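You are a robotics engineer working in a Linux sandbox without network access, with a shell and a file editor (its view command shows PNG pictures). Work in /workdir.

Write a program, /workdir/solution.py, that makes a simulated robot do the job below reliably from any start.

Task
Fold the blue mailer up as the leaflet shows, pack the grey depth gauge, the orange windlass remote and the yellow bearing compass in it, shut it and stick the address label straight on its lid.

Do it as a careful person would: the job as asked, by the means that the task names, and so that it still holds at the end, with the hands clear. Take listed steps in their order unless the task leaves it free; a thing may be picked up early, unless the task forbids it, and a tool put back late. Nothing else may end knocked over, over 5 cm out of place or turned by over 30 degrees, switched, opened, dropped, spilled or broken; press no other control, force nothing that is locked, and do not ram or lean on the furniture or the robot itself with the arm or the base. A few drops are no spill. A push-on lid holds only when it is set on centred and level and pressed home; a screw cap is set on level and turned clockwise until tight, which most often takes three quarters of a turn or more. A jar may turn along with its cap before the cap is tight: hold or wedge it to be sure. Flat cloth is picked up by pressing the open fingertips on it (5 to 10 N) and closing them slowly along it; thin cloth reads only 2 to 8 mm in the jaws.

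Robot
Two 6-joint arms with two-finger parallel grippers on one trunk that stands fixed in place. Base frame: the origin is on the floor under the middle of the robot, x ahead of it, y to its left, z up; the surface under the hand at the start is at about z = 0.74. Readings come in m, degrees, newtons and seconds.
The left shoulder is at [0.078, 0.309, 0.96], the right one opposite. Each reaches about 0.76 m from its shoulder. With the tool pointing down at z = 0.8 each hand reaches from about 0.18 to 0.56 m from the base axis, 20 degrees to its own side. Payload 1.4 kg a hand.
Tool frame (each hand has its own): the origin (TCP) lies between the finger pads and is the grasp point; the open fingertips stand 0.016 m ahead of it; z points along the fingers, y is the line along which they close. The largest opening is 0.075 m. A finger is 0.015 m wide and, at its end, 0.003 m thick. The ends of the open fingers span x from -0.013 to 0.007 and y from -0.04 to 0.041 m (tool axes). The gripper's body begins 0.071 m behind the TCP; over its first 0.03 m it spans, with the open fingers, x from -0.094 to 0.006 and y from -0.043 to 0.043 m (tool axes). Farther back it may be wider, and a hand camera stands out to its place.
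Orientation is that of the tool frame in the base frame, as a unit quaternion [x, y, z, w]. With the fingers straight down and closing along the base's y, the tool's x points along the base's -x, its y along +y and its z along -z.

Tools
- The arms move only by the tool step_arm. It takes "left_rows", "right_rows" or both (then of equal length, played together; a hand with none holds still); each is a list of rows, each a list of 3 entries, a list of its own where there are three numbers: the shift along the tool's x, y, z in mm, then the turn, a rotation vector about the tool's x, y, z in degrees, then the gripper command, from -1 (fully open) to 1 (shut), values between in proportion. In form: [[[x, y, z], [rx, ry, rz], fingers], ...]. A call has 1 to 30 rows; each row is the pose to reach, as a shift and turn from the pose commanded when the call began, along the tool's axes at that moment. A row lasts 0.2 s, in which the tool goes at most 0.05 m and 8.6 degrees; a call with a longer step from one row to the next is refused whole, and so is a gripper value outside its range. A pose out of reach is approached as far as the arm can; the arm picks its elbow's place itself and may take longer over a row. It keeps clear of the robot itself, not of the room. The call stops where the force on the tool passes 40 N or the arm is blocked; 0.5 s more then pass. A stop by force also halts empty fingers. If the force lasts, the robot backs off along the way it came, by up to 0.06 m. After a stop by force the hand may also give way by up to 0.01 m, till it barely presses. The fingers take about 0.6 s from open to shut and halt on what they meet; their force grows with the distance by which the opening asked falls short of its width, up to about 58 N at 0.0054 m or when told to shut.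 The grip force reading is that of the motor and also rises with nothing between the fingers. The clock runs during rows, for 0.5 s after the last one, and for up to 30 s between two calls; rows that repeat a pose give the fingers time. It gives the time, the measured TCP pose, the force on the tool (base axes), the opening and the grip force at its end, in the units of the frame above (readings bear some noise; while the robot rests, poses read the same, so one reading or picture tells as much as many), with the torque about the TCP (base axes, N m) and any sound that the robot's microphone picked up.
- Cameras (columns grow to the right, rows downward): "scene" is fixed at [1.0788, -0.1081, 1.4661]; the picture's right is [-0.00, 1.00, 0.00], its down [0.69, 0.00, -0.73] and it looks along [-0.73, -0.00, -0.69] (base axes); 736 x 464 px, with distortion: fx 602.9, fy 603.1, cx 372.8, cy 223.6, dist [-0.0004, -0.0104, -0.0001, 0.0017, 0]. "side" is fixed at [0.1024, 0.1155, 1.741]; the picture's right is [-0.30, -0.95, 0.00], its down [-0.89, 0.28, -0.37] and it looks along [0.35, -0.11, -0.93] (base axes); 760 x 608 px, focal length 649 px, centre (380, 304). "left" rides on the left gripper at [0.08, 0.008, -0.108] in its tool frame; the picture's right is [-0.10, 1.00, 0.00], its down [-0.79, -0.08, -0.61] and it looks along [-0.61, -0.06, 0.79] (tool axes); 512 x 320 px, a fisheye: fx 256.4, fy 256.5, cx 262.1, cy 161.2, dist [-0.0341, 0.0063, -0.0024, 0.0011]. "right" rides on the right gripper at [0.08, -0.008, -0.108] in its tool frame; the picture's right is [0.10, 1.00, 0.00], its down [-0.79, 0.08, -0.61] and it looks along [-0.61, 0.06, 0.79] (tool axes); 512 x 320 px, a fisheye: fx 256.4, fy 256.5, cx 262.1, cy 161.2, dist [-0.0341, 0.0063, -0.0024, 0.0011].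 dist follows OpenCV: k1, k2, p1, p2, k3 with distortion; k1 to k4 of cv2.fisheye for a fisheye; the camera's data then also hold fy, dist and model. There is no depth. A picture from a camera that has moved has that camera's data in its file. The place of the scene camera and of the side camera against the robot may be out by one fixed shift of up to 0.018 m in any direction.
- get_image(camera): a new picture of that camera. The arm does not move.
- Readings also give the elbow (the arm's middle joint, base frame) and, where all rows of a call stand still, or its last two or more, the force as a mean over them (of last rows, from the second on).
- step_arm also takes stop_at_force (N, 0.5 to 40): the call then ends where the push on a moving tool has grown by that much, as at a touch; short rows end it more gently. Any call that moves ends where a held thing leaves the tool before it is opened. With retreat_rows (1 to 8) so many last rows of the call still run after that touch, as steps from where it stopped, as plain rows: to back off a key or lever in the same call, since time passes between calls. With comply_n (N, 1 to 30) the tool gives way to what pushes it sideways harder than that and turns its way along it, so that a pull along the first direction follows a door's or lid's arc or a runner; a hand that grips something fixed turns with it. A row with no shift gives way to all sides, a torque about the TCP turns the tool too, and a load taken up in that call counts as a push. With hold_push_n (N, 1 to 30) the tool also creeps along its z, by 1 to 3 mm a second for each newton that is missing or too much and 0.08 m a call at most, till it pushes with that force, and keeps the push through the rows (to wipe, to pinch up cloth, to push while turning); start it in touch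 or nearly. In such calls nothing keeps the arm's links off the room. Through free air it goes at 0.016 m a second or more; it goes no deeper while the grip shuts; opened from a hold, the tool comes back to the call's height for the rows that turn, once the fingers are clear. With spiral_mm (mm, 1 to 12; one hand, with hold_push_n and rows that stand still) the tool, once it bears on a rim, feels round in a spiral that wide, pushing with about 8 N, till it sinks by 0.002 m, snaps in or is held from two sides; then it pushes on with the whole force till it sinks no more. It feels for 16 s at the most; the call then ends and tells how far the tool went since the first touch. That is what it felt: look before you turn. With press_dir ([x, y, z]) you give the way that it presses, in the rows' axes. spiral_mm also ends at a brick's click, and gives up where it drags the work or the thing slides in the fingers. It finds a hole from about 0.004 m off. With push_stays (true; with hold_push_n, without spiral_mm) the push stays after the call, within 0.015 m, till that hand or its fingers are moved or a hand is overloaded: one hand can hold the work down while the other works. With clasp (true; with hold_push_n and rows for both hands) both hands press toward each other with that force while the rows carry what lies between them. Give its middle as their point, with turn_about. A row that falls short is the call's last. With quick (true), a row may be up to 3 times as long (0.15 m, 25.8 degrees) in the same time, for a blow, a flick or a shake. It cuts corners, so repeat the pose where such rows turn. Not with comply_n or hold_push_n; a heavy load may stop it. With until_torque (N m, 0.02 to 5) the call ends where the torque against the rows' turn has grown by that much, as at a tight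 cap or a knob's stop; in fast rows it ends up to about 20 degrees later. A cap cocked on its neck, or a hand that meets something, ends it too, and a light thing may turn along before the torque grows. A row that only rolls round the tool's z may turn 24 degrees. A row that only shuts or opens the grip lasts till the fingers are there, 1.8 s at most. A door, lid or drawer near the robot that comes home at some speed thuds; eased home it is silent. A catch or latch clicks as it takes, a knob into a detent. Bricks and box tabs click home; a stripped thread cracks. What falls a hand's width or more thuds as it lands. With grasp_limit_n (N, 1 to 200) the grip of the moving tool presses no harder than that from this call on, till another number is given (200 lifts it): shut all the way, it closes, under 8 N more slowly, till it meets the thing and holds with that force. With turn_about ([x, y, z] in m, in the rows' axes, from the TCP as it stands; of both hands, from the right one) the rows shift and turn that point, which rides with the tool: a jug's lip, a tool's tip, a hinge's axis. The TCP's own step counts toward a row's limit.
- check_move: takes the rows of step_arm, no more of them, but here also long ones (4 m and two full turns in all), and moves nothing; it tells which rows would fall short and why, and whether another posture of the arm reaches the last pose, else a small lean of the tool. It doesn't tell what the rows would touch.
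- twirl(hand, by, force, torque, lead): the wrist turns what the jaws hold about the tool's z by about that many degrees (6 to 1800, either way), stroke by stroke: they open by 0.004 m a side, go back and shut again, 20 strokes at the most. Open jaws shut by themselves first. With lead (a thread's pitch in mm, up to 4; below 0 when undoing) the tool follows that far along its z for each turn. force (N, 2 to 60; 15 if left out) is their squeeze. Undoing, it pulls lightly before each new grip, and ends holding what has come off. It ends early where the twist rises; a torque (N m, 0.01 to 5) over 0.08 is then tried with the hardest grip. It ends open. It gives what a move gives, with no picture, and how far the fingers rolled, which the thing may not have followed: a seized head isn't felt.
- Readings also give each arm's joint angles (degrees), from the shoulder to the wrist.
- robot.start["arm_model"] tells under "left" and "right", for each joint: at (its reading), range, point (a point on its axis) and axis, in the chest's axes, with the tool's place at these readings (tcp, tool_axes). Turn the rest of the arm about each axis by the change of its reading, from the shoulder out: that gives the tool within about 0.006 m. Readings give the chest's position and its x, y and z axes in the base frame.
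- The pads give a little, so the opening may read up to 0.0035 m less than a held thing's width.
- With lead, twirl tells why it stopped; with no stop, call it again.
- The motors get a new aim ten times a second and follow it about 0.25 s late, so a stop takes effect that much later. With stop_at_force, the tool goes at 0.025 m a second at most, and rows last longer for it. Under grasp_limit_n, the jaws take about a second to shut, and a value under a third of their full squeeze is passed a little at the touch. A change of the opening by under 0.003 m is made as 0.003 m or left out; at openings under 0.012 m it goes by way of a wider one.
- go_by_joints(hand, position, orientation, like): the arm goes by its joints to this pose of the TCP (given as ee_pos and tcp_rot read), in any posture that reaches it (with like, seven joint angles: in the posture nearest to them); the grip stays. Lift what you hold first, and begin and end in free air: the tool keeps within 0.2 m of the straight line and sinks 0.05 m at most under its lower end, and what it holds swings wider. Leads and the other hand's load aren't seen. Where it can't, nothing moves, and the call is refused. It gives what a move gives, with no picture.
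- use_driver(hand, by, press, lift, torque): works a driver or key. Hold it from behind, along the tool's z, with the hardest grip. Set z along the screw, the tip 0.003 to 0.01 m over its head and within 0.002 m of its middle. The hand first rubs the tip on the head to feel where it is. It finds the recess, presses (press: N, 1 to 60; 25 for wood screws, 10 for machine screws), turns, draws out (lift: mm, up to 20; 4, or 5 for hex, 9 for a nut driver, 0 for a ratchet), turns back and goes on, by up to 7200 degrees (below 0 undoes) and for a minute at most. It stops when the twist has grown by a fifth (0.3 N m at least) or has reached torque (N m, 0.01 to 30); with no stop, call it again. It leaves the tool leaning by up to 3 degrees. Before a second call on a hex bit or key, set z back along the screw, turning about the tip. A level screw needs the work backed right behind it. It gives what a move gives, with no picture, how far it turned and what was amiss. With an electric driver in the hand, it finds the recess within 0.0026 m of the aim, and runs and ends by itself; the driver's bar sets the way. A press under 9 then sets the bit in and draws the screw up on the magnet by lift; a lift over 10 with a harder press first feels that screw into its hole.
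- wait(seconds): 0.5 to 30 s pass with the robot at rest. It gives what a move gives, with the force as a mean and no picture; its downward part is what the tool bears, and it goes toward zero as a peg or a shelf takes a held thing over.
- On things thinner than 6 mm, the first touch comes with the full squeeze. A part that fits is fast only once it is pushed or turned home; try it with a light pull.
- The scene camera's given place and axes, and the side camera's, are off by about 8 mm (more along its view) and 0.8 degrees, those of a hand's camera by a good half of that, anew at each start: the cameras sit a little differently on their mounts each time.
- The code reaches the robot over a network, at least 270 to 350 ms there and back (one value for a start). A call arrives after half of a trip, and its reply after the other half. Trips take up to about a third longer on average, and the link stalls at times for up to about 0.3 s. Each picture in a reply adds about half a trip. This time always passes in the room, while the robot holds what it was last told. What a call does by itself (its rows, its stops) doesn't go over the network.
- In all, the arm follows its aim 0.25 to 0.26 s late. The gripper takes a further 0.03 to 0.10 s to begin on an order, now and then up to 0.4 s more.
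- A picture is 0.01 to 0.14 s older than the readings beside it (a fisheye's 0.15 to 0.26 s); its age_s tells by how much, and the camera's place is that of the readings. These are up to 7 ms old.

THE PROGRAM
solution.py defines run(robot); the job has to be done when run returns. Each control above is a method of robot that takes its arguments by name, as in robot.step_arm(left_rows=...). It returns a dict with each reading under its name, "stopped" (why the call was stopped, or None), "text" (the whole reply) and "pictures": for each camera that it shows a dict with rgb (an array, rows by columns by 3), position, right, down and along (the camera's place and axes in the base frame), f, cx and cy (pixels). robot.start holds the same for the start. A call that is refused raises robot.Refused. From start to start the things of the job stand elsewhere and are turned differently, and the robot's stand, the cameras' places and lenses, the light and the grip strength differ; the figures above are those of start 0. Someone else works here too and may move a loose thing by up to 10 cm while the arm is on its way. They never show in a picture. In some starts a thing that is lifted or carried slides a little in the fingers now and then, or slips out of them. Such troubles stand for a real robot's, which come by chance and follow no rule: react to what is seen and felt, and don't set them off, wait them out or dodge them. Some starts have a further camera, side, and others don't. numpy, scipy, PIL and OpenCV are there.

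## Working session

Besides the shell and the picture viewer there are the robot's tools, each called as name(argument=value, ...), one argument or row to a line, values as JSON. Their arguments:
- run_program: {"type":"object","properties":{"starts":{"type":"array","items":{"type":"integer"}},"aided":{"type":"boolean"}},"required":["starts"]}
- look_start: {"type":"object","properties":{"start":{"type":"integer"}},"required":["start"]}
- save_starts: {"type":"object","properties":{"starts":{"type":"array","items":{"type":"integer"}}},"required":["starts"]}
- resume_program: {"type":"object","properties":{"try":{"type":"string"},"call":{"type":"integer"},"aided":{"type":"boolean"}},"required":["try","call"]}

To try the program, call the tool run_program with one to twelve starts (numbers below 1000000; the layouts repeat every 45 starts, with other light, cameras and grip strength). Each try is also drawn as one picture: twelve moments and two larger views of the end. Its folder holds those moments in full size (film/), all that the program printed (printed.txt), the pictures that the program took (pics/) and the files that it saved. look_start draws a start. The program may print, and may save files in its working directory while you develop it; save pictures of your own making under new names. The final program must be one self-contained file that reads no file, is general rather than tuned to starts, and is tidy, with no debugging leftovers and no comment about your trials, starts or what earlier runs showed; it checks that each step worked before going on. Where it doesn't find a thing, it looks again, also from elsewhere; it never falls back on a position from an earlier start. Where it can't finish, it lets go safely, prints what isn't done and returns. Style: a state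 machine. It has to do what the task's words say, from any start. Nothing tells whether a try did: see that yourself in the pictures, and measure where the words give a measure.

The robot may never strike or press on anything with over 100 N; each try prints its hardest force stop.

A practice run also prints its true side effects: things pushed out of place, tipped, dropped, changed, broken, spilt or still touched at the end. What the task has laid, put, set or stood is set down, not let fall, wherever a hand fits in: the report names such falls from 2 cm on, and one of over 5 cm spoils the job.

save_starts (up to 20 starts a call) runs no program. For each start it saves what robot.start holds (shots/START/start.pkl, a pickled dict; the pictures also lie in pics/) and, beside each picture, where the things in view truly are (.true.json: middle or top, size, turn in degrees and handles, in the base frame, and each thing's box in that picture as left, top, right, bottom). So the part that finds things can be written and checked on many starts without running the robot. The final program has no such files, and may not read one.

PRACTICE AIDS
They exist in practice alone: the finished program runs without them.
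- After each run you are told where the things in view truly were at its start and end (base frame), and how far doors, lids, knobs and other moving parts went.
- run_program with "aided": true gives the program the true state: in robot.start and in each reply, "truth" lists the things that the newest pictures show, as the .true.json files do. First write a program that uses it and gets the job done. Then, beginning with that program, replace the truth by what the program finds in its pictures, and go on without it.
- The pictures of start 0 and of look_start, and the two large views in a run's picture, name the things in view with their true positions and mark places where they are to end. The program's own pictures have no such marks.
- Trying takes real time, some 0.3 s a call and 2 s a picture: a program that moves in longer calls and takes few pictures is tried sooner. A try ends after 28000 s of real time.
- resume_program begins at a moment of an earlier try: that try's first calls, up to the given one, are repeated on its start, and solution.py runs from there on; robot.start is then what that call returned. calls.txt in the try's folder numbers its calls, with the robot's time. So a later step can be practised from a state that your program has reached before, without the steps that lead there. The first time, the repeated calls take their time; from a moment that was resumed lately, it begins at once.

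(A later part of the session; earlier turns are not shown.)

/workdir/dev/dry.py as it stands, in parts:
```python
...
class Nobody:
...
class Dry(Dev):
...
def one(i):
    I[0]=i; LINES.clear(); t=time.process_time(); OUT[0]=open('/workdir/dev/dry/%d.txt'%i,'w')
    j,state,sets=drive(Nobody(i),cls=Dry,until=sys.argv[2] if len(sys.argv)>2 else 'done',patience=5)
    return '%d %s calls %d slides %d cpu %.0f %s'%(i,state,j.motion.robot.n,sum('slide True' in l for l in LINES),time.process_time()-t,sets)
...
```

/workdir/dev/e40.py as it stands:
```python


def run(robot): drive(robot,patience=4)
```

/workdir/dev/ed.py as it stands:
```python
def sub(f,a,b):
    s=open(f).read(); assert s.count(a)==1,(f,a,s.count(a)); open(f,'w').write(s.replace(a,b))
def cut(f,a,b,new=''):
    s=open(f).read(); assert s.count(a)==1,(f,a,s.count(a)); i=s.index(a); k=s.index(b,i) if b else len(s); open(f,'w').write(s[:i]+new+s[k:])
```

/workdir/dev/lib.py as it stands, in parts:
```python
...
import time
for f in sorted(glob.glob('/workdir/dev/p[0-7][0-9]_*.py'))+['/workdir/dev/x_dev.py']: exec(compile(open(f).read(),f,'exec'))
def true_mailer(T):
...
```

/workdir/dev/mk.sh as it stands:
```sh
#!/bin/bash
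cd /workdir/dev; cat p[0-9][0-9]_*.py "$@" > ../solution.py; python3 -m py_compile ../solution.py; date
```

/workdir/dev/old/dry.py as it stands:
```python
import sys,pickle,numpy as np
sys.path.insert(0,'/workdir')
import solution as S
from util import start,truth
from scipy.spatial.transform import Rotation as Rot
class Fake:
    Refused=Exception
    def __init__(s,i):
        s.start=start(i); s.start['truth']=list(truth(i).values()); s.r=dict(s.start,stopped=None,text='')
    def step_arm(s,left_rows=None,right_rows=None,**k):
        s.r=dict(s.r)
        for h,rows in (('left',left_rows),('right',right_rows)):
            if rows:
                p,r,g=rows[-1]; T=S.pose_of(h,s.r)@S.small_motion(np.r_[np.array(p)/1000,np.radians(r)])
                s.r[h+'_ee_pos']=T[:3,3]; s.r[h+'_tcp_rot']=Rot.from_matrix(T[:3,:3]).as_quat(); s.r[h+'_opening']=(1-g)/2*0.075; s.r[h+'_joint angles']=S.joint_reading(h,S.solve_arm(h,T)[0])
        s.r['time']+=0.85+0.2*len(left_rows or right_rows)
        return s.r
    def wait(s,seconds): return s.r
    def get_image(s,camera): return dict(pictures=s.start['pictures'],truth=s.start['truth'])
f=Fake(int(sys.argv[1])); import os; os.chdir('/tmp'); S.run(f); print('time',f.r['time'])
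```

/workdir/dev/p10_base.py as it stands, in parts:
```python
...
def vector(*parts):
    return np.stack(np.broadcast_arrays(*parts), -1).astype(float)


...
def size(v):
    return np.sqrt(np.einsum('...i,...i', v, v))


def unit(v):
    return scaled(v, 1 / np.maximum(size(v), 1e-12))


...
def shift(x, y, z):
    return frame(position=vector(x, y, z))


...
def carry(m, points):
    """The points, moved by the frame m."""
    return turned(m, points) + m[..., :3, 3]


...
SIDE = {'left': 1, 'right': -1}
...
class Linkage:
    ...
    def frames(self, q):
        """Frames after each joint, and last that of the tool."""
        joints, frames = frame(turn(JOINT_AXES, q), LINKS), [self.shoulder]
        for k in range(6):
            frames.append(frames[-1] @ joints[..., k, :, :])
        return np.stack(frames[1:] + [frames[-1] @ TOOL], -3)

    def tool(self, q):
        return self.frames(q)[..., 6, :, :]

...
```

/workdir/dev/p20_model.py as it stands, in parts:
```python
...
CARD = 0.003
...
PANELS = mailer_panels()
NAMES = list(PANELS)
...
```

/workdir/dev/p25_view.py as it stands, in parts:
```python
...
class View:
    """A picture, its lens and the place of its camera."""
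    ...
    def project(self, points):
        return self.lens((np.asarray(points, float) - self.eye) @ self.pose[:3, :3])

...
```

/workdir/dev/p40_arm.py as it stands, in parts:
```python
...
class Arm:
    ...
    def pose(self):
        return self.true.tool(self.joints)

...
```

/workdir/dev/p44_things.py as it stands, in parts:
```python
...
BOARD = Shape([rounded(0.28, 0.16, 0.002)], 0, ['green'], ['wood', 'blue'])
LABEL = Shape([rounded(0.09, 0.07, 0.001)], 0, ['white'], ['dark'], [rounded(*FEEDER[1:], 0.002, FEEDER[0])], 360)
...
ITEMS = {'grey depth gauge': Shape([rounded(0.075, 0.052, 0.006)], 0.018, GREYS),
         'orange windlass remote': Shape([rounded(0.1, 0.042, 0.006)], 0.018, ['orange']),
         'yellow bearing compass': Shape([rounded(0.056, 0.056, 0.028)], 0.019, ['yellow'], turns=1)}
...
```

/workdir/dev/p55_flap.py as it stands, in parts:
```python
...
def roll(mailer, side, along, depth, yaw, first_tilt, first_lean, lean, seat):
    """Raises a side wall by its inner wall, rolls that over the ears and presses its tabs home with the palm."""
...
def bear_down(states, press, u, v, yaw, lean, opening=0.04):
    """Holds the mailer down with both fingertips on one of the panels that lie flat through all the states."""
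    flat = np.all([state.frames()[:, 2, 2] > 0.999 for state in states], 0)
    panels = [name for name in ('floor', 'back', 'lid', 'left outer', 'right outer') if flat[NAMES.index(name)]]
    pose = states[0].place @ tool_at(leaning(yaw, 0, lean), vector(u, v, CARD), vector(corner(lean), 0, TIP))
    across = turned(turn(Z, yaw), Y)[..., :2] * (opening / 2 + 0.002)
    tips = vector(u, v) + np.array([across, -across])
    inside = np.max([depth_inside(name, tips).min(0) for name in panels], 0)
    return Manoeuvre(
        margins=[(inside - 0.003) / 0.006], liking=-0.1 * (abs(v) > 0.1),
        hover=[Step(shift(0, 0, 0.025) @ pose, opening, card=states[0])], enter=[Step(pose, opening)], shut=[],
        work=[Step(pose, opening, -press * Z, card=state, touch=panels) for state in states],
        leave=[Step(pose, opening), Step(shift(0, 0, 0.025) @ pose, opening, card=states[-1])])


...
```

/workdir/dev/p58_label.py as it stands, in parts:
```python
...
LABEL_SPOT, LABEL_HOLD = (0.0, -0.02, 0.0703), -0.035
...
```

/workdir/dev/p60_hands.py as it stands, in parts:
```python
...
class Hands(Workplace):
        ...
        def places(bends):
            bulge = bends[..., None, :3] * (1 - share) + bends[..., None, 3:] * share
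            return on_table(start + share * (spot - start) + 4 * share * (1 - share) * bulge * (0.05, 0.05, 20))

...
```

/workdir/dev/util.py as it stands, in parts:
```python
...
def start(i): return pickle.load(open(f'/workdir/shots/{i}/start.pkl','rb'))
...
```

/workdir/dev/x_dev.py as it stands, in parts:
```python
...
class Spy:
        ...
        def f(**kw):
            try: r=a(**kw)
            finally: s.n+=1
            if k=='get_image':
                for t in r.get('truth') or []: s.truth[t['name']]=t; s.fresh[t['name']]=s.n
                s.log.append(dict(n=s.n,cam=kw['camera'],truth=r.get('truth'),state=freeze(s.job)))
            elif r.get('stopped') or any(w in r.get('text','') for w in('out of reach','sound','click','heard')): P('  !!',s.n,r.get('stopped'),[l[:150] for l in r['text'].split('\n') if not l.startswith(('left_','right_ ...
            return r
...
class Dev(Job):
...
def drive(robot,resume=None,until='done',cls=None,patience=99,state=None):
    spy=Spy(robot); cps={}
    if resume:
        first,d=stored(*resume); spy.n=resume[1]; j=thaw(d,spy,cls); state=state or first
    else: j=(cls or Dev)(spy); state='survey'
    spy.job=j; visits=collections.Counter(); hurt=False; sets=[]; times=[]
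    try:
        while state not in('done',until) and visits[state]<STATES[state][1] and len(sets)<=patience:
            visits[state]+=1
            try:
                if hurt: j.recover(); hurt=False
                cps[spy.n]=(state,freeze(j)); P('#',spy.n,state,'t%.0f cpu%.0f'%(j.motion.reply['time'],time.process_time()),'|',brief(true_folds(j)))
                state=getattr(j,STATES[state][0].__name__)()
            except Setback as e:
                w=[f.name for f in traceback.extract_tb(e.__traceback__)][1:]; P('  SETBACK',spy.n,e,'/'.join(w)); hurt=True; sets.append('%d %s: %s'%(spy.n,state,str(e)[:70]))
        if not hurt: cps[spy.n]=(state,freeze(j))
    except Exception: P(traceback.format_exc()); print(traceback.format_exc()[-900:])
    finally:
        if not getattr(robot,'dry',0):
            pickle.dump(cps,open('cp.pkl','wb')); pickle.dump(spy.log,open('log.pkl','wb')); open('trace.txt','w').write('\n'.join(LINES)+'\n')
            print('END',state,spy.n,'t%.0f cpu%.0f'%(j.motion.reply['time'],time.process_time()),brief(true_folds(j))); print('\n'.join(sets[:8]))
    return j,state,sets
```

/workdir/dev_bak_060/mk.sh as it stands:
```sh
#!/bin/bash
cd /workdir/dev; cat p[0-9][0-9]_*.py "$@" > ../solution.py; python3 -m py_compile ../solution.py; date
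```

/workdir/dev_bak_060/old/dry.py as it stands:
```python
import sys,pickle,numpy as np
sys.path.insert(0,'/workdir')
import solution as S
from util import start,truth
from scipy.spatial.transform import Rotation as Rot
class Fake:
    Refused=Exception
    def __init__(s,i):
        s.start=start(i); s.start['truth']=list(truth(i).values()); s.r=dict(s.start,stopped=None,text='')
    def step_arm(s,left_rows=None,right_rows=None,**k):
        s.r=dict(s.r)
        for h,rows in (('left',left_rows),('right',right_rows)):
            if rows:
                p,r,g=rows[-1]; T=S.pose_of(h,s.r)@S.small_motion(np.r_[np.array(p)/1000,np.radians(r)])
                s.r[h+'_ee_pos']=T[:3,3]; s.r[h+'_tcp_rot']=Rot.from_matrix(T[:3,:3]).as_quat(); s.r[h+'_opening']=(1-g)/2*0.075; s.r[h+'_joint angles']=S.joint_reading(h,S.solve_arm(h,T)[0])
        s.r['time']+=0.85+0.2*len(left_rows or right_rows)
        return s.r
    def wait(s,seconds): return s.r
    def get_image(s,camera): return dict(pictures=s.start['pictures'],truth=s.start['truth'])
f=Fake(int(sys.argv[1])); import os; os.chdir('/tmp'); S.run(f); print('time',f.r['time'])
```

run_program(
  starts=[14,19,3,26],
  aided=true,
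)

```text
start 14: the program ran to its end; ended at 66 s after 38 calls; force stops 0; side effects: none; picture: runs/061_start14/film.png
truly, at the start (base frame, m): blue mailer middle [0.394, -0.033, 0.741], turned -76.0 degrees; grey depth gauge middle [0.628, 0.269, 0.758], turned -97.0 degrees; blue mailer inside top [0.397, -0.032, 0.743], turned -76.0 degrees; orange windlass remote middle [0.538, 0.275, 0.758], turned -90.0 degrees; yellow bearing compass middle [0.454, 0.281, 0.758], turned -94.0 degrees; address label middle [0.533, -0.335, 0.815], turned -53.0 degrees; blue mailer front wall middle [0.302, -0.057, 0.741], turned to 0.0 degrees (shut 90.0, open 0.0); blue mailer right front ear middle [0.334, -0.18, 0.741], turned to -0.0 degrees (shut 90.0, open 0.0); blue mailer right outer wall middle [0.427, -0.166, 0.741], turned to 0.0 degrees (shut 90.0, open 0.0); blue mailer right wall top middle [0.436, -0.202, 0.741], turned to 0.0 degrees (shut 90.0, open 0.0); blue mailer right inner wall middle [0.445, -0.237, 0.741], turned to 0.0 degrees (shut 90.0, open 0.0); blue mailer left front ear middle [0.271, 0.067, 0.741], turned to -0.0 degrees (shut 90.0, open 0.0); blue mailer right back ear middle [0.516, -0.134, 0.741], turned to 0.0 degrees (shut 90.0, open 0.0); blue mailer back wall middle [0.486, -0.01, 0.741], turned to -0.0 degrees (shut 90.0, open 0.0); blue mailer left outer wall middle [0.36, 0.099, 0.741], turned to 0.0 degrees (shut 90.0, open 0.0); blue mailer left wall top middle [0.351, 0.135, 0.741], turned to 0.0 degrees (shut 90.0, open 0.0)
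truly, at the end (base frame, m): blue mailer middle [0.394, -0.033, 0.741], turned -76.0 degrees; grey depth gauge middle [0.628, 0.269, 0.758], turned -97.0 degrees; blue mailer inside top [0.397, -0.032, 0.743], turned -76.0 degrees; orange windlass remote middle [0.538, 0.275, 0.758], turned -90.0 degrees; yellow bearing compass middle [0.454, 0.281, 0.758], turned -94.0 degrees; address label middle [0.533, -0.335, 0.815], turned -53.0 degrees; blue mailer right inner wall middle [0.445, -0.237, 0.741], turned to 0.0 degrees (shut 90.0, open 0.0); blue mailer right wall top middle [0.436, -0.202, 0.741], turned to 0.0 degrees (shut 90.0, open 0.0); label feeder middle [0.563, -0.313, 0.777], turned -53.0 degrees; blue mailer left inner wall middle [0.342, 0.17, 0.741], turned to 0.0 degrees (shut 90.0, open 0.0); blue mailer left back ear middle [0.453, 0.113, 0.741], turned to 0.0 degrees (shut 90.0, open 0.0); instrument board middle [0.543, 0.275, 0.744], turned -94.0 degrees; blue mailer left wall top middle [0.351, 0.135, 0.741], turned to 0.0 degrees (shut 90.0, open 0.0); blue mailer right outer wall middle [0.427, -0.166, 0.741], turned to 0.0 degrees (shut 90.0, open 0.0); blue mailer left outer wall middle [0.36, 0.099, 0.741], turned to 0.0 degrees (shut 90.0, open 0.0); blue mailer left lid wing middle [0.548, 0.127, 0.741], turned to 0.0 degrees (shut 90.0, open 0.0)
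truly, parts that move: blue mailer front wall turns from 90 (shut) to 0 (open) degrees: 0 at the start, 0 to 0 on the way, 0 at the end; blue mailer right front ear turns from 90 (shut) to 0 (open) degrees: -0 at the start, -0 to -0 on the way, -0 at the end; blue mailer right outer wall turns from 90 (shut) to 0 (open) degrees: 0 at the start, 0 to 0 on the way, 0 at the end; blue mailer right wall top turns from 90 (shut) to 0 (open) degrees: 0 at the start, 0 to 0 on the way, 0 at the end; blue mailer right inner wall turns from 90 (shut) to 0 (open) degrees: 0 at the start, 0 to 0 on the way, 0 at the end; blue mailer left front ear turns from 90 (shut) to 0 (open) degrees: -0 at the start, -0 to -0 on the way, -0 at the end; blue mailer right back ear turns from 90 (shut) to 0 (open) degrees: 0 at the start, 0 to 0 on the way, 0 at the end; blue mailer back wall turns from 90 (shut) to 0 (open) degrees: -0 at the start, -0 to -0 on the way, -0 at the end
Traceback (most recent call last):
  File "solution.py", line 2791, in drive
    state=getattr(j,STATES[state][0].__name__)()
  File "solution.py", line 2414, in find_things
    if not self.sight(name, views):
           ~~~~~~~~~~^^^^^^^^^^^^^
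  File "solution.py", line 2763, in sight
    r=super().sight(name,views); P('  ',s.motion.robot.n,'sight',name.split()[-1],r,'%.2f'%MATCH[0],sp(spot_of(s.places[name])) if r else '',tr(s,name)); return r
  File "solution.py", line 2367, in sight
    for place in [self.places[name]] * (name in self.places) + [None]:
                  ~~~~~~~~~~~^^^^^^
KeyError: 'board'

start 19: the program ran to its end; ended at 116 s after 68 calls; force stops 0; side effects: none; picture: runs/061_start19/film.png
truly, at the start (base frame, m): blue mailer middle [0.254, -0.177, 0.741], turned -91.0 degrees; grey depth gauge middle [0.529, 0.148, 0.758], turned -104.0 degrees; blue mailer inside top [0.258, -0.177, 0.743], turned -91.0 degrees; orange windlass remote middle [0.441, 0.166, 0.758], turned -97.0 degrees; yellow bearing compass middle [0.358, 0.182, 0.758], turned -101.0 degrees; address label middle [0.404, -0.41, 0.815], turned -103.0 degrees; blue mailer left inner wall middle [0.259, 0.033, 0.741], turned to 0.0 degrees (shut 90.0, open 0.0); blue mailer back wall middle [0.35, -0.179, 0.741], turned to -0.0 degrees (shut 90.0, open 0.0); blue mailer left wall top middle [0.258, -0.003, 0.741], turned to 0.0 degrees (shut 90.0, open 0.0); blue mailer left outer wall middle [0.257, -0.04, 0.741], turned to 0.0 degrees (shut 90.0, open 0.0); blue mailer lid middle [0.443, -0.181, 0.741], turned to -0.0 degrees (shut 90.0, open 0.0); blue mailer right back ear middle [0.345, -0.306, 0.741], turned to 0.0 degrees (shut 90.0, open 0.0); blue mailer left back ear middle [0.351, -0.051, 0.741], turned to 0.0 degrees (shut 90.0, open 0.0); blue mailer left front ear middle [0.163, -0.047, 0.741], turned to -0.0 degrees (shut 90.0, open 0.0); blue mailer right lid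 wing middle [0.441, -0.298, 0.741], turned to 0.0 degrees (shut 90.0, open 0.0); blue mailer right outer wall middle [0.252, -0.314, 0.741], turned to 0.0 degrees (shut 90.0, open 0.0)
truly, at the end (base frame, m): blue mailer middle [0.254, -0.177, 0.741], turned -91.0 degrees; grey depth gauge middle [0.529, 0.148, 0.758], turned -104.0 degrees; blue mailer inside top [0.258, -0.177, 0.743], turned -91.0 degrees; orange windlass remote middle [0.441, 0.166, 0.758], turned -97.0 degrees; yellow bearing compass middle [0.358, 0.182, 0.758], turned -101.0 degrees; address label middle [0.404, -0.41, 0.815], turned -103.0 degrees; blue mailer right inner wall middle [0.25, -0.387, 0.741], turned to 0.0 degrees (shut 90.0, open 0.0); blue mailer right wall top middle [0.251, -0.35, 0.741], turned to 0.0 degrees (shut 90.0, open 0.0); blue mailer right outer wall middle [0.252, -0.314, 0.741], turned to 0.0 degrees (shut 90.0, open 0.0); blue mailer left inner wall middle [0.259, 0.033, 0.741], turned to 0.0 degrees (shut 90.0, open 0.0); blue mailer right back ear middle [0.345, -0.306, 0.741], turned to 0.0 degrees (shut 90.0, open 0.0); blue mailer right front ear middle [0.158, -0.302, 0.741], turned to -0.0 degrees (shut 90.0, open 0.0); blue mailer left wall top middle [0.258, -0.003, 0.741], turned to 0.0 degrees (shut 90.0, open 0.0); instrument board middle [0.446, 0.165, 0.744], turned -101.0 degrees; label feeder middle [0.441, -0.419, 0.777], turned -103.0 degrees; blue mailer left outer wall middle [0.257, -0.04, 0.741], turned to 0.0 degrees (shut 90.0, open 0.0)
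truly, parts that move: blue mailer left inner wall turns from 90 (shut) to 0 (open) degrees: 0 at the start, 0 to 0 on the way, 0 at the end; blue mailer back wall turns from 90 (shut) to 0 (open) degrees: -0 at the start, -0 to -0 on the way, -0 at the end; blue mailer left wall top turns from 90 (shut) to 0 (open) degrees: 0 at the start, 0 to 0 on the way, 0 at the end; blue mailer left outer wall turns from 90 (shut) to 0 (open) degrees: 0 at the start, 0 to 0 on the way, 0 at the end; blue mailer lid turns from 90 (shut) to 0 (open) degrees: -0 at the start, -0 to -0 on the way, -0 at the end; blue mailer right back ear turns from 90 (shut) to 0 (open) degrees: 0 at the start, 0 to 0 on the way, 0 at the end; blue mailer left back ear turns from 90 (shut) to 0 (open) degrees: 0 at the start, 0 to 0 on the way, 0 at the end; blue mailer left front ear turns from 90 (shut) to 0 (open) degrees: -0 at the start, -0 to -0 on the way, -0 at the end
Traceback (most recent call last):
  File "solution.py", line 2791, in drive
    state=getattr(j,STATES[state][0].__name__)()
  File "solution.py", line 2414, in find_things
    if not self.sight(name, views):
           ~~~~~~~~~~^^^^^^^^^^^^^
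  File "solution.py", line 2763, in sight
    r=super().sight(name,views); P('  ',s.motion.robot.n,'sight',name.split()[-1],r,'%.2f'%MATCH[0],sp(spot_of(s.places[name])) if r else '',tr(s,name)); return r
  File "solution.py", line 2367, in sight
    for place in [self.places[name]] * (name in self.places) + [None]:
                  ~~~~~~~~~~~^^^^^^
KeyError: 'board'

start 3: the program ran to its end; ended at 67 s after 37 calls; force stops 0; side effects: none; picture: runs/061_start3/film.png
truly, at the start (base frame, m): blue mailer middle [0.36, -0.063, 0.741], turned -63.0 degrees; grey depth gauge middle [0.557, 0.264, 0.758], turned -98.0 degrees; blue mailer inside top [0.364, -0.061, 0.743], turned -63.0 degrees; orange windlass remote middle [0.467, 0.272, 0.758], turned -91.0 degrees; yellow bearing compass middle [0.382, 0.28, 0.758], turned -95.0 degrees; address label middle [0.463, -0.362, 0.815], turned -107.0 degrees; blue mailer front wall middle [0.276, -0.105, 0.741], turned to 0.0 degrees (shut 90.0, open 0.0); blue mailer right front ear middle [0.334, -0.219, 0.741], turned to -0.0 degrees (shut 90.0, open 0.0); blue mailer right outer wall middle [0.422, -0.185, 0.741], turned to 0.0 degrees (shut 90.0, open 0.0); blue mailer left front ear middle [0.22, 0.009, 0.741], turned to -0.0 degrees (shut 90.0, open 0.0); blue mailer left inner wall middle [0.267, 0.125, 0.741], turned to 0.0 degrees (shut 90.0, open 0.0); blue mailer back wall middle [0.446, -0.02, 0.741], turned to -0.0 degrees (shut 90.0, open 0.0); blue mailer left wall top middle [0.283, 0.093, 0.741], turned to 0.0 degrees (shut 90.0, open 0.0); blue mailer left back ear middle [0.387, 0.093, 0.741], turned to 0.0 degrees (shut 90.0, open 0.0); blue mailer left outer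 wall middle [0.299, 0.06, 0.741], turned to 0.0 degrees (shut 90.0, open 0.0); blue mailer right wall top middle [0.438, -0.218, 0.741], turned to 0.0 degrees (shut 90.0, open 0.0)
truly, at the end (base frame, m): blue mailer middle [0.36, -0.063, 0.741], turned -63.0 degrees; grey depth gauge middle [0.557, 0.264, 0.758], turned -98.0 degrees; blue mailer inside top [0.364, -0.061, 0.743], turned -63.0 degrees; orange windlass remote middle [0.467, 0.272, 0.758], turned -91.0 degrees; yellow bearing compass middle [0.382, 0.28, 0.758], turned -95.0 degrees; address label middle [0.463, -0.362, 0.815], turned -107.0 degrees; label feeder middle [0.5, -0.373, 0.777], turned -107.0 degrees; blue mailer left back ear middle [0.387, 0.093, 0.741], turned to 0.0 degrees (shut 90.0, open 0.0); blue mailer left lid wing middle [0.477, 0.126, 0.741], turned to 0.0 degrees (shut 90.0, open 0.0); instrument board middle [0.472, 0.272, 0.744], turned -95.0 degrees; blue mailer right inner wall middle [0.454, -0.251, 0.741], turned to 0.0 degrees (shut 90.0, open 0.0); blue mailer right wall top middle [0.438, -0.218, 0.741], turned to 0.0 degrees (shut 90.0, open 0.0); blue mailer right front ear middle [0.334, -0.219, 0.741], turned to -0.0 degrees (shut 90.0, open 0.0); blue mailer right outer wall middle [0.422, -0.185, 0.741], turned to 0.0 degrees (shut 90.0, open 0.0); blue mailer left inner wall middle [0.267, 0.125, 0.741], turned to 0.0 degrees (shut 90.0, open 0.0); blue mailer left wall top middle [0.283, 0.093, 0.741], turned to 0.0 degrees (shut 90.0, open 0.0)
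truly, parts that move: blue mailer front wall turns from 90 (shut) to 0 (open) degrees: 0 at the start, 0 to 0 on the way, 0 at the end; blue mailer right front ear turns from 90 (shut) to 0 (open) degrees: -0 at the start, -0 to -0 on the way, -0 at the end; blue mailer right outer wall turns from 90 (shut) to 0 (open) degrees: 0 at the start, 0 to 0 on the way, 0 at the end; blue mailer left front ear turns from 90 (shut) to 0 (open) degrees: -0 at the start, -0 to -0 on the way, -0 at the end; blue mailer left inner wall turns from 90 (shut) to 0 (open) degrees: 0 at the start, 0 to 0 on the way, 0 at the end; blue mailer back wall turns from 90 (shut) to 0 (open) degrees: -0 at the start, -0 to -0 on the way, -0 at the end; blue mailer left wall top turns from 90 (shut) to 0 (open) degrees: 0 at the start, 0 to 0 on the way, 0 at the end; blue mailer left back ear turns from 90 (shut) to 0 (open) degrees: 0 at the start, 0 to 0 on the way, 0 at the end
Traceback (most recent call last):
  File "solution.py", line 2791, in drive
    state=getattr(j,STATES[state][0].__name__)()
  File "solution.py", line 2414, in find_things
    if not self.sight(name, views):
           ~~~~~~~~~~^^^^^^^^^^^^^
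  File "solution.py", line 2763, in sight
    r=super().sight(name,views); P('  ',s.motion.robot.n,'sight',name.split()[-1],r,'%.2f'%MATCH[0],sp(spot_of(s.places[name])) if r else '',tr(s,name)); return r
  File "solution.py", line 2367, in sight
    for place in [self.places[name]] * (name in self.places) + [None]:
                  ~~~~~~~~~~~^^^^^^
KeyError: 'board'

start 26: the program ran to its end; ended at 69 s after 37 calls; force stops 0; side effects: none; picture: runs/061_start26/film.png
truly, at the start (base frame, m): blue mailer middle [0.398, -0.037, 0.741], turned -99.0 degrees; grey depth gauge middle [0.621, 0.272, 0.758], turned -98.0 degrees; blue mailer inside top [0.402, -0.038, 0.743], turned -99.0 degrees; orange windlass remote middle [0.531, 0.28, 0.758], turned -91.0 degrees; yellow bearing compass middle [0.447, 0.287, 0.758], turned -95.0 degrees; address label middle [0.518, -0.309, 0.815], turned -107.0 degrees; blue mailer right front ear middle [0.285, -0.148, 0.741], turned to -0.0 degrees (shut 90.0, open 0.0); blue mailer front wall middle [0.304, -0.022, 0.741], turned to 0.0 degrees (shut 90.0, open 0.0); blue mailer right outer wall middle [0.376, -0.172, 0.741], turned to 0.0 degrees (shut 90.0, open 0.0); blue mailer right wall top middle [0.37, -0.209, 0.741], turned to 0.0 degrees (shut 90.0, open 0.0); blue mailer right inner wall middle [0.364, -0.244, 0.741], turned to 0.0 degrees (shut 90.0, open 0.0); blue mailer right back ear middle [0.47, -0.178, 0.741], turned to 0.0 degrees (shut 90.0, open 0.0); blue mailer back wall middle [0.492, -0.052, 0.741], turned to -0.0 degrees (shut 90.0, open 0.0); blue mailer left front ear middle [0.326, 0.104, 0.741], turned to -0.0 degrees (shut 90.0, open 0.0); blue mailer left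 outer wall middle [0.42, 0.098, 0.741], turned to 0.0 degrees (shut 90.0, open 0.0); blue mailer right lid wing middle [0.566, -0.183, 0.741], turned to 0.0 degrees (shut 90.0, open 0.0)
truly, at the end (base frame, m): blue mailer middle [0.398, -0.037, 0.741], turned -99.0 degrees; grey depth gauge middle [0.621, 0.272, 0.758], turned -98.0 degrees; blue mailer inside top [0.402, -0.038, 0.743], turned -99.0 degrees; orange windlass remote middle [0.531, 0.28, 0.758], turned -91.0 degrees; yellow bearing compass middle [0.447, 0.287, 0.758], turned -95.0 degrees; address label middle [0.518, -0.309, 0.815], turned -107.0 degrees; blue mailer left inner wall middle [0.432, 0.17, 0.741], turned to 0.0 degrees (shut 90.0, open 0.0); blue mailer left wall top middle [0.426, 0.135, 0.741], turned to 0.0 degrees (shut 90.0, open 0.0); label feeder middle [0.554, -0.319, 0.777], turned -107.0 degrees; blue mailer right inner wall middle [0.364, -0.244, 0.741], turned to 0.0 degrees (shut 90.0, open 0.0); blue mailer right wall top middle [0.37, -0.209, 0.741], turned to 0.0 degrees (shut 90.0, open 0.0); instrument board middle [0.536, 0.279, 0.744], turned -95.0 degrees; blue mailer left outer wall middle [0.42, 0.098, 0.741], turned to 0.0 degrees (shut 90.0, open 0.0); blue mailer right back ear middle [0.47, -0.178, 0.741], turned to 0.0 degrees (shut 90.0, open 0.0); blue mailer right outer wall middle [0.376, -0.172, 0.741], turned to 0.0 degrees (shut 90.0, open 0.0); blue mailer left front ear middle [0.326, 0.104, 0.741], turned to -0.0 degrees (shut 90.0, open 0.0)
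truly, parts that move: blue mailer right front ear turns from 90 (shut) to 0 (open) degrees: -0 at the start, -0 to -0 on the way, -0 at the end; blue mailer front wall turns from 90 (shut) to 0 (open) degrees: 0 at the start, 0 to 0 on the way, 0 at the end; blue mailer right outer wall turns from 90 (shut) to 0 (open) degrees: 0 at the start, 0 to 0 on the way, 0 at the end; blue mailer right wall top turns from 90 (shut) to 0 (open) degrees: 0 at the start, 0 to 0 on the way, 0 at the end; blue mailer right inner wall turns from 90 (shut) to 0 (open) degrees: 0 at the start, 0 to 0 on the way, 0 at the end; blue mailer right back ear turns from 90 (shut) to 0 (open) degrees: 0 at the start, 0 to 0 on the way, 0 at the end; blue mailer back wall turns from 90 (shut) to 0 (open) degrees: -0 at the start, -0 to -0 on the way, -0 at the end; blue mailer left front ear turns from 90 (shut) to 0 (open) degrees: -0 at the start, -0 to -0 on the way, -0 at the end
Traceback (most recent call last):
  File "solution.py", line 2791, in drive
    state=getattr(j,STATES[state][0].__name__)()
  File "solution.py", line 2414, in find_things
    if not self.sight(name, views):
           ~~~~~~~~~~^^^^^^^^^^^^^
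  File "solution.py", line 2763, in sight
    r=super().sight(name,views); P('  ',s.motion.robot.n,'sight',name.split()[-1],r,'%.2f'%MATCH[0],sp(spot_of(s.places[name])) if r else '',tr(s,name)); return r
  File "solution.py", line 2367, in sight
    for place in [self.places[name]] * (name in self.places) + [None]:
                  ~~~~~~~~~~~^^^^^^
KeyError: 'board'
```

```bash
cd /workdir/dev; export OMP_NUM_THREADS=1 OPENBLAS_NUM_THREADS=1; python3 - <<'EOF'
from ed import *
sub('p70_job.py',"for place in [self.places[name]] * (name in self.places) + [None]:","for place in [self.places[name], None] if name in self.places else [None]:")
EOF
for s in 14 19 3 26; do grep -v '^  File\|^    \|Trace\|KeyE' ../runs/061_start$s/trace.txt | cut -c1-200; done; cat dry_all.txt
```

```text
0 done calls 351 slides 3 cpu 95 []
1 done calls 361 slides 2 cpu 84 []grep: ../runs/061_start14/trace.txt: No such file or directory
grep: ../runs/061_start19/trace.txt: No such file or directory
grep: ../runs/061_start3/trace.txt: No such file or directory
grep: ../runs/061_start26/trace.txt: No such file or directory
```

```bash
cd /workdir/runs; ls 061_start14 061_start14/* | head -40; cat 061_start14/printed.txt | head -20; ls 060_start14
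```

```text
061_start14/calls.txt
061_start14/film.png
061_start14/printed.txt
061_start14/solution.py

061_start14:
calls.txt
film
film.png
pics
printed.txt
solution.py

061_start14/film:
00_0s.png
01_0s.png
02_7s.png
03_12s.png
04_22s.png
05_27s.png
06_41s.png
07_47s.png
08_55s.png
09_55s.png
10_65s.png
11_66s.png

061_start14/pics:
000_left.json
000_left.png
000_right.json
000_right.png
000_scene.json
000_scene.png
000_side.json
000_side.png
001_scene.json
001_scene.png
002_side.json
002_side.png
Traceback (most recent call last):
  File "solution.py", line 2791, in drive
    state=getattr(j,STATES[state][0].__name__)()
  File "solution.py", line 2414, in find_things
    if not self.sight(name, views):
           ~~~~~~~~~~^^^^^^^^^^^^^
  File "solution.py", line 2763, in sight
    r=super().sight(name,views); P('  ',s.motion.robot.n,'sight',name.split()[-1],r,'%.2f'%MATCH[0],sp(spot_of(s.places[name])) if r else '',tr(s,name)); return r
  File "solution.py", line 2367, in sight
    for place in [self.places[name]] * (name in self.places) + [None]:
                  ~~~~~~~~~~~^^^^^^
KeyError: 'board'

calls.txt
cp_laid.pkl
cp_over.pkl
cp_peeled.pkl
film
film.png
log.pkl
pics
printed.txt
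solution.py
```

```bash
cd /workdir/dev; export OMP_NUM_THREADS=1 OPENBLAS_NUM_THREADS=1; python3 - <<'EOF'
from ed import *
sub('x_dev.py',"if not getattr(robot,'dry',0):","if type(robot).__name__!='Nobody':")
EOF
cat > wet.py <<'EOF'
# dry run with crude rendered pictures, to exercise the vision code paths
import sys, lib
real=dict(refine=lib.refine,freeze=lib.freeze)
from dry import *
import dry
lib.refine=real['refine']; lib.freeze=real['freeze']
def render(j,cam):
    p=dict(j.eyes.robot.start['pictures'][cam]); v=View(p)
    if cam in SIDE:
        a=j.arms[cam]; v.pose=a.nominal.tool(a.reading)@NOM[cam]; p.update(position=v.pose[:3,3],right=v.pose[:3,0],down=v.pose[:3,1],along=v.pose[:3,2])
    im=np.zeros_like(v.rgb); im[:]=(190,145,105); faces=[]
    def poly(P,c,bias=0):
        P=np.vstack([np.linspace(a,b,6) for a,b in zip(P,np.roll(P,-1,0))])
        if ((P-v.eye)@v.pose[:3,2]).min()>-.02: faces.append((size(P.mean(0)-v.eye)+bias,v.project(P),c))
    def prism(place,o,h,c,bias=0):
        for z in np.linspace(0,h,6): poly(carry(place,vector(*o.T,z)),c,bias-z*3)
    for n,m in zip(NAMES,j.mailer.frames()):
        k=.75+.25*abs(m[:3,2]@unit((.3,.2,1))); poly(carry(m,vector(*PANELS[n][3].T,CARD/2)),(k*75,k*115,k*170),.2*(n=='floor'))
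    W=WORLD|j.places; prism(W['board'],BOARD.outlines[0],0,(85,120,105),1)
    for n,c in zip(ITEMS,((150,150,150),(230,115,50),(225,190,55))):
        if not(j.carrier and n==j.item) and not(n in j.packed and j.mailer.folds['lid']>30): prism(W[n],ITEMS[n].outlines[0],ITEMS[n].height,c)
    poly(carry(W['label'],vector(*LABEL.around[0].T,0)),(50,50,52))
    if j.grip is None or np.ndim(j.grip)==2: poly(carry(W['label'],vector(*LABEL.outlines[0].T,0)),(235,235,235),-.1)
    elif not j.carrier: poly(carry(j.mailer.place@shift(*LABEL_SPOT),vector(*LABEL.outlines[0].T,0)),(235,235,235),-.1)
    for _,px,c in sorted(faces,key=lambda f:-f[0]): cv2.fillPoly(im,[(8*px).clip(-3e4,3e4).astype(np.int32)],tuple(float(x) for x in c),cv2.LINE_AA,3)
    p['rgb']=im; return p
NOM={}; WORLD={}
Nobody.get_image=lambda s,camera:dict(pictures={camera:render(JOB[0],camera)})
JOB=[0]
class Wet(Dry):
    look=Dev.look; sight=Dev.sight
    def survey(j):
        JOB[0]=j; r=Dry.survey(j); del j.eyes.view
        for h in SIDE: NOM[h]=j.eyes.last[h].nominal
        WORLD.update(j.places); WORLD.pop('leaflet')
        if r=='crease the flaps': j.places={}; return 'find the things'
        return r
Dry.look=Dev.look
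dry.Dry=Wet; dry.Dry.__name__='Dry'
if __name__=='__main__': print(one(eval(sys.argv[1])))
EOF
timeout 550 python3 wet.py 14 2>&1 | tail -20 | cut -c1-200; cat dry_all.txt | cut -c1-250
```

```text
14 fetch an item calls 433 slides 6 cpu 139 ['233 fold the ears: there is no room for the hands', '355 fetch an item: the grey depth gauge is not where it was', '368 fetch an item: the grey depth gaug
0 done calls 351 slides 3 cpu 95 []
1 done calls 361 slides 2 cpu 84 []
2 done calls 364 slides 3 cpu 100 []
3 done calls 344 slides 2 cpu 104 []
4 done calls 365 slides 2 cpu 103 []
5 done calls 340 slides 1 cpu 76 []
```

```bash
cd /workdir/dev; grep -v look dry/14.txt | cut -c1-170 | sed -n '1,8p;/fold the ears/,$p' | head -70; grep look dry/14.txt | grep '?' | head
```

```text
# 0 survey t0 cpu0 | 
# 0 find the things t0 cpu0 | 
   6 sight board True 0.72 (0.543 0.273 -4) -
   6 sight label True 0.69 (0.531 -0.333 36) -
   6 sight gauge True 0.71 (0.627 0.269 83) -
   6 sight remote True 0.68 (0.537 0.274 90) -
   6 sight compass True 0.78 (0.454 0.280 0) -
# 6 crease the flaps t0 cpu2 | 
# 201 fold the ears t0 cpu56 | 
  choose 0.7 r [-0.106, 0.033, -79.633, 0.708]  help 0.7 [-0.01, 0.09, -89.2, -35.66] 2s
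# 222 fold the ears t0 cpu61 | 
  choose -0.5 r [-0.112, 0.02, 107.066, -1.0] [ 2.8  0.4  2.   0.7  2.  -0.3  1.   2.1] help -0.5 [0.04, 0.07, 55.66, 13.74] 6s
  station 0.9 (0.389 -0.055 -19) l 2s
  choose 1.7 r [0.088, 0.039, 10.171, 0.876]  1s
  slide True (0.389 -0.055 -19) -> (0.389 -0.054 -20)
  choose -0.3 l [-0.11, 0.033, 78.375, -0.105] [0.9 2.  2.  1.9 2.  1.9 0.9 2.1] help -0.3 [-0.03, -0.09, -75.14, 40.0] 6s
  SETBACK 233 there is no room for the hands fold_ears/crank_over/begin/prepare
# 239 fold the ears t0 cpu76 | 
  choose 0.3 l [-0.107, 0.032, 77.227, -0.043] [0.9 2.  2.  1.9 2.  1.6 1.6 1.9] help 0.3 [0.02, -0.08, 129.33, -37.36] 6s
  station 0.9 (0.387 0.008 -9) l 2s
  choose 1.8 r [0.09, 0.04, 18.916, 0.077]  1s
  slide True (0.387 0.008 -9) -> (0.387 0.009 -10)
  choose 0.2 l [-0.104, 0.044, 79.897, -0.485] [0.7 2.  2.  1.9 2.  1.9 0.9 2.1] help 0.2 [0.02, -0.08, 132.66, -35.29] 6s
# 270 fold the ears t0 cpu94 | 
# 270 lock the first wall t0 cpu94 | 
  choose 0.7 l [0.109, 0.02, -40.255, -0.478] [1.7 2.  2.  1.9 2.  1.4 1.6 1.6] help 1.3 [-0.0, -0.02, 71.08, -40.0] 6s
# 309 lock the first wall t0 cpu103 | 
# 309 lock the second wall t0 cpu103 | 
  choose -0.5 l [-0.015, 0.012, 34.482, 10.0, -33.165, -39.16, -0.022] [ 2.9  2.   2.  -0.5  1.8  0.1 -0.5] 2s
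  station 0.3 (0.370 -0.006 0) l 4s
  choose 1.4 r [-0.041, 0.022, -11.261, -1.0]  2s
  slide True (0.370 -0.006 0) -> (0.371 -0.007 0)
  choose 0.2 l [-0.007, 0.016, -2.436, 39.692, -19.296, -25.464, -0.015] [3.4 2.  2.  1.6 1.6 0.2 1.6] help 1.3 [-0.04, 0.02, -10.57, -1.0] 4s
# 348 lock the second wall t0 cpu116 | 
# 348 fetch an item t0 cpu116 | 
   351 sight gauge True 0.65 (0.617 0.273 82) -
  choose 0.9 l [-0.002, -45.0, 0.054, -16.607, 0.027]  0s
  choose 0.7 l [0.003, -41.778, 0.867, -15.321, -0.986, 12.0, -75.116]  1s
   355 sight gauge False 0.35  -
  SETBACK 355 the grey depth gauge is not where it was fetch_item/approach
# 362 fetch an item t0 cpu118 | 
   365 sight gauge True 0.93 (0.608 0.276 82) -
  choose 0.9 l [0.006, -45.0, 0.45, -14.028, 0.011]  0s
  choose 0.8 l [-0.0, -33.949, 0.751, -16.4, -0.494, 12.0, -65.899]  1s
   368 sight gauge False 0.37  -
  SETBACK 368 the grey depth gauge is not where it was fetch_item/approach
# 375 fetch an item t0 cpu120 | 
   377 sight gauge True 0.90 (0.600 0.279 82) -
  choose 0.9 l [0.013, -30.385, 0.636, -18.758, -0.031]  0s
  choose 0.3 l [0.01, -33.625, 1.0, -11.466, -1.985, 6.539, -117.653] [1.  2.  2.  0.3 2.  0.3 2.4] 2s
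  station 0.8 (0.369 -0.001 0) l 1s
  choose 1.6 r [-0.041, 0.022, -10.756, -0.594]  2s
  slide True (0.369 -0.001 0) -> (0.370 -0.001 0)
  choose 0.5 l [0.013, -36.082, 0.686, -9.88, -0.753, 9.189, -102.779] [0.6 2.  2.  0.5 1.9 0.5 2.5] 2s
   392 sight gauge False 0.37  -
  SETBACK 392 the grey depth gauge is not where it was fetch_item/approach
# 399 fetch an item t0 cpu127 | 
   403 sight gauge True 0.89 (0.590 0.282 81) -
  choose 0.7 l [0.015, -25.871, 0.521, -30.32, 1.035]  0s
  choose -0.0 l [0.014, -34.861, 0.48, -26.198, 3.663, 4.546, -180.0] [ 2.   2.   2.   0.   2.  -0.   1.3] 2s
  station 0.4 (0.376 -0.049 15) l 1s
  station -3.3 (0.403 0.001 -35) r 1s
  choose 1.4 r [-0.041, 0.022, -12.224, -0.449]  2s
  slide True (0.376 -0.049 15) -> (0.376 -0.050 15)
  choose 0.0 l [0.015, -35.439, 0.914, -24.194, 4.928, 5.305, -78.268] [1.5 2.  2.  0.  2.  0.  1.5] 2s
  SETBACK 414 there is no room for the hands fetch_item/prepare
# 421 fetch an item t0 cpu136 | 
   423 sight gauge True 0.52 (0.581 0.284 79) -
  choose -0.5 l [0.015, -23.932, 0.221, -32.0, 2.66] [ 1.6  2.   2.  -0.5  2.   2.   0.6] 0s
   426 sight gauge True 0.48 (0.582 0.285 80) -
   18 look ls q0.92 (0.392 -0.032 14) Linner=17? | 
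   197 look rs q0.90 (0.398 -0.030 23) fr=87 LfrE=-14? RfrE=-13 | 
   199 look rsr q0.86 (0.396 -0.031 23) fr=88 LfrE=-14? RfrE=-13 | 
   220 look rs q0.87 (0.395 -0.031 23) RfrE=85? | 
   268 look ls q0.91 (0.384 0.012 -10) LfrE=85? | 
```

```bash
cd /workdir/dev; export OMP_NUM_THREADS=1 OPENBLAS_NUM_THREADS=1; python3 - <<'EOF'
from ed import *
sub('p55_flap.py',"[:, 2, 2] > 0.999 for","[:, 2, 2] > 0.99 for")
sub('wet.py',"p.update(position=v.pose[:3,3],right=v.pose[:3,0],down=v.pose[:3,1],along=v.pose[:3,2])","p.update(position=v.pose[:3,3],right=v.pose[:3,0],down=v.pose[:3,1],along=v.pose[:3,2]); a.seen=np.zeros(6); v.pose=a.pose@NOM[cam]")
sub('wet.py',"W=WORLD|j.places;","W=WORLD|{n:p for n,p in j.places.items() if n in ITEMS and p[1,3]<WORLD['board'][1,3]-.12};")
EOF
timeout 550 python3 wet.py 14 done x 2>&1 | tail -20 | cut -c1-300;  grep -v 'look\|choose' dry/14.txt | cut -c1-170 | head -70
```

```text
14 done calls 234 slides 1 cpu 74 []
# 0 survey t0 cpu0 | 
# 0 lock the second wall t0 cpu0 | 
# 0 fetch an item t0 cpu0 | 
   3 sight gauge True 0.86 (0.627 0.269 -97) -
  station 0.8 (0.370 -0.057 0) l 1s
  slide True (0.370 -0.057 0) -> (0.371 -0.056 0)
   16 sight gauge True 0.69 (0.628 0.269 -96) -
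# 20 lay the item t0 cpu6 | 
   28 sight gauge True 0.98 (0.385 -0.007 -179) -
# 28 fetch an item t0 cpu8 | 
   30 sight remote True 0.83 (0.537 0.276 -90) -
   33 sight remote True 0.76 (0.539 0.275 -90) -
# 37 lay the item t0 cpu9 | 
   45 sight remote True 0.80 (0.380 -0.059 -179) -
# 45 fetch an item t0 cpu10 | 
   48 sight compass True 0.86 (0.455 0.281 -94) -
   51 sight compass True 0.75 (0.454 0.281 -94) -
# 55 lay the item t0 cpu12 | 
   62 sight compass True 0.82 (0.384 -0.114 -18) -
# 62 fetch an item t0 cpu13 | 
# 62 fold the lid flaps t0 cpu13 | 
# 85 fold the lid flaps t0 cpu21 | 
# 106 fold the lid flaps t0 cpu25 | 
# 128 fold the lid flaps t0 cpu31 | 
# 151 fold the lid flaps t0 cpu38 | 
# 173 fold the lid flaps t0 cpu64 | 
# 173 shut the lid t0 cpu64 | 
# 201 shut the lid t0 cpu70 | 
# 201 peel the label t0 cpu70 | 
   204 sight label True 0.62 (0.532 -0.336 38) -
   207 sight label True 0.71 (0.532 -0.336 38) -
# 211 lay the label t0 cpu71 | 
# 219 press the label t0 cpu72 | 
# 233 clear away t0 cpu74 | 
```

```bash
cd /workdir/dev; cat dry_all.txt | cut -c1-250; ./mk.sh x_dev.py e40.py; pkill -f dry.py; (export OMP_NUM_THREADS=1 OPENBLAS_NUM_THREADS=1; timeout 3400 python3 dry.py "range(6,45)" > dry_all.txt 2>&1 &)
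```

```text
0 done calls 351 slides 3 cpu 95 []
1 done calls 361 slides 2 cpu 84 []
2 done calls 364 slides 3 cpu 100 []
3 done calls 344 slides 2 cpu 104 []
4 done calls 365 slides 2 cpu 103 []
5 done calls 340 slides 1 cpu 76 []
6 crease the flaps calls 69 slides 0 cpu 26 ['58 crease the flaps: there is no room for the hands', '61 crease the flaps: there is no room for the hands', '63 crease the flaps: there is no room for the hands', '65 crease the flaps: there is no room f
7 done calls 360 slides 2 cpu 100 []
8 done calls 364 slides 3 cpu 86 []
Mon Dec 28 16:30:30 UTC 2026
```

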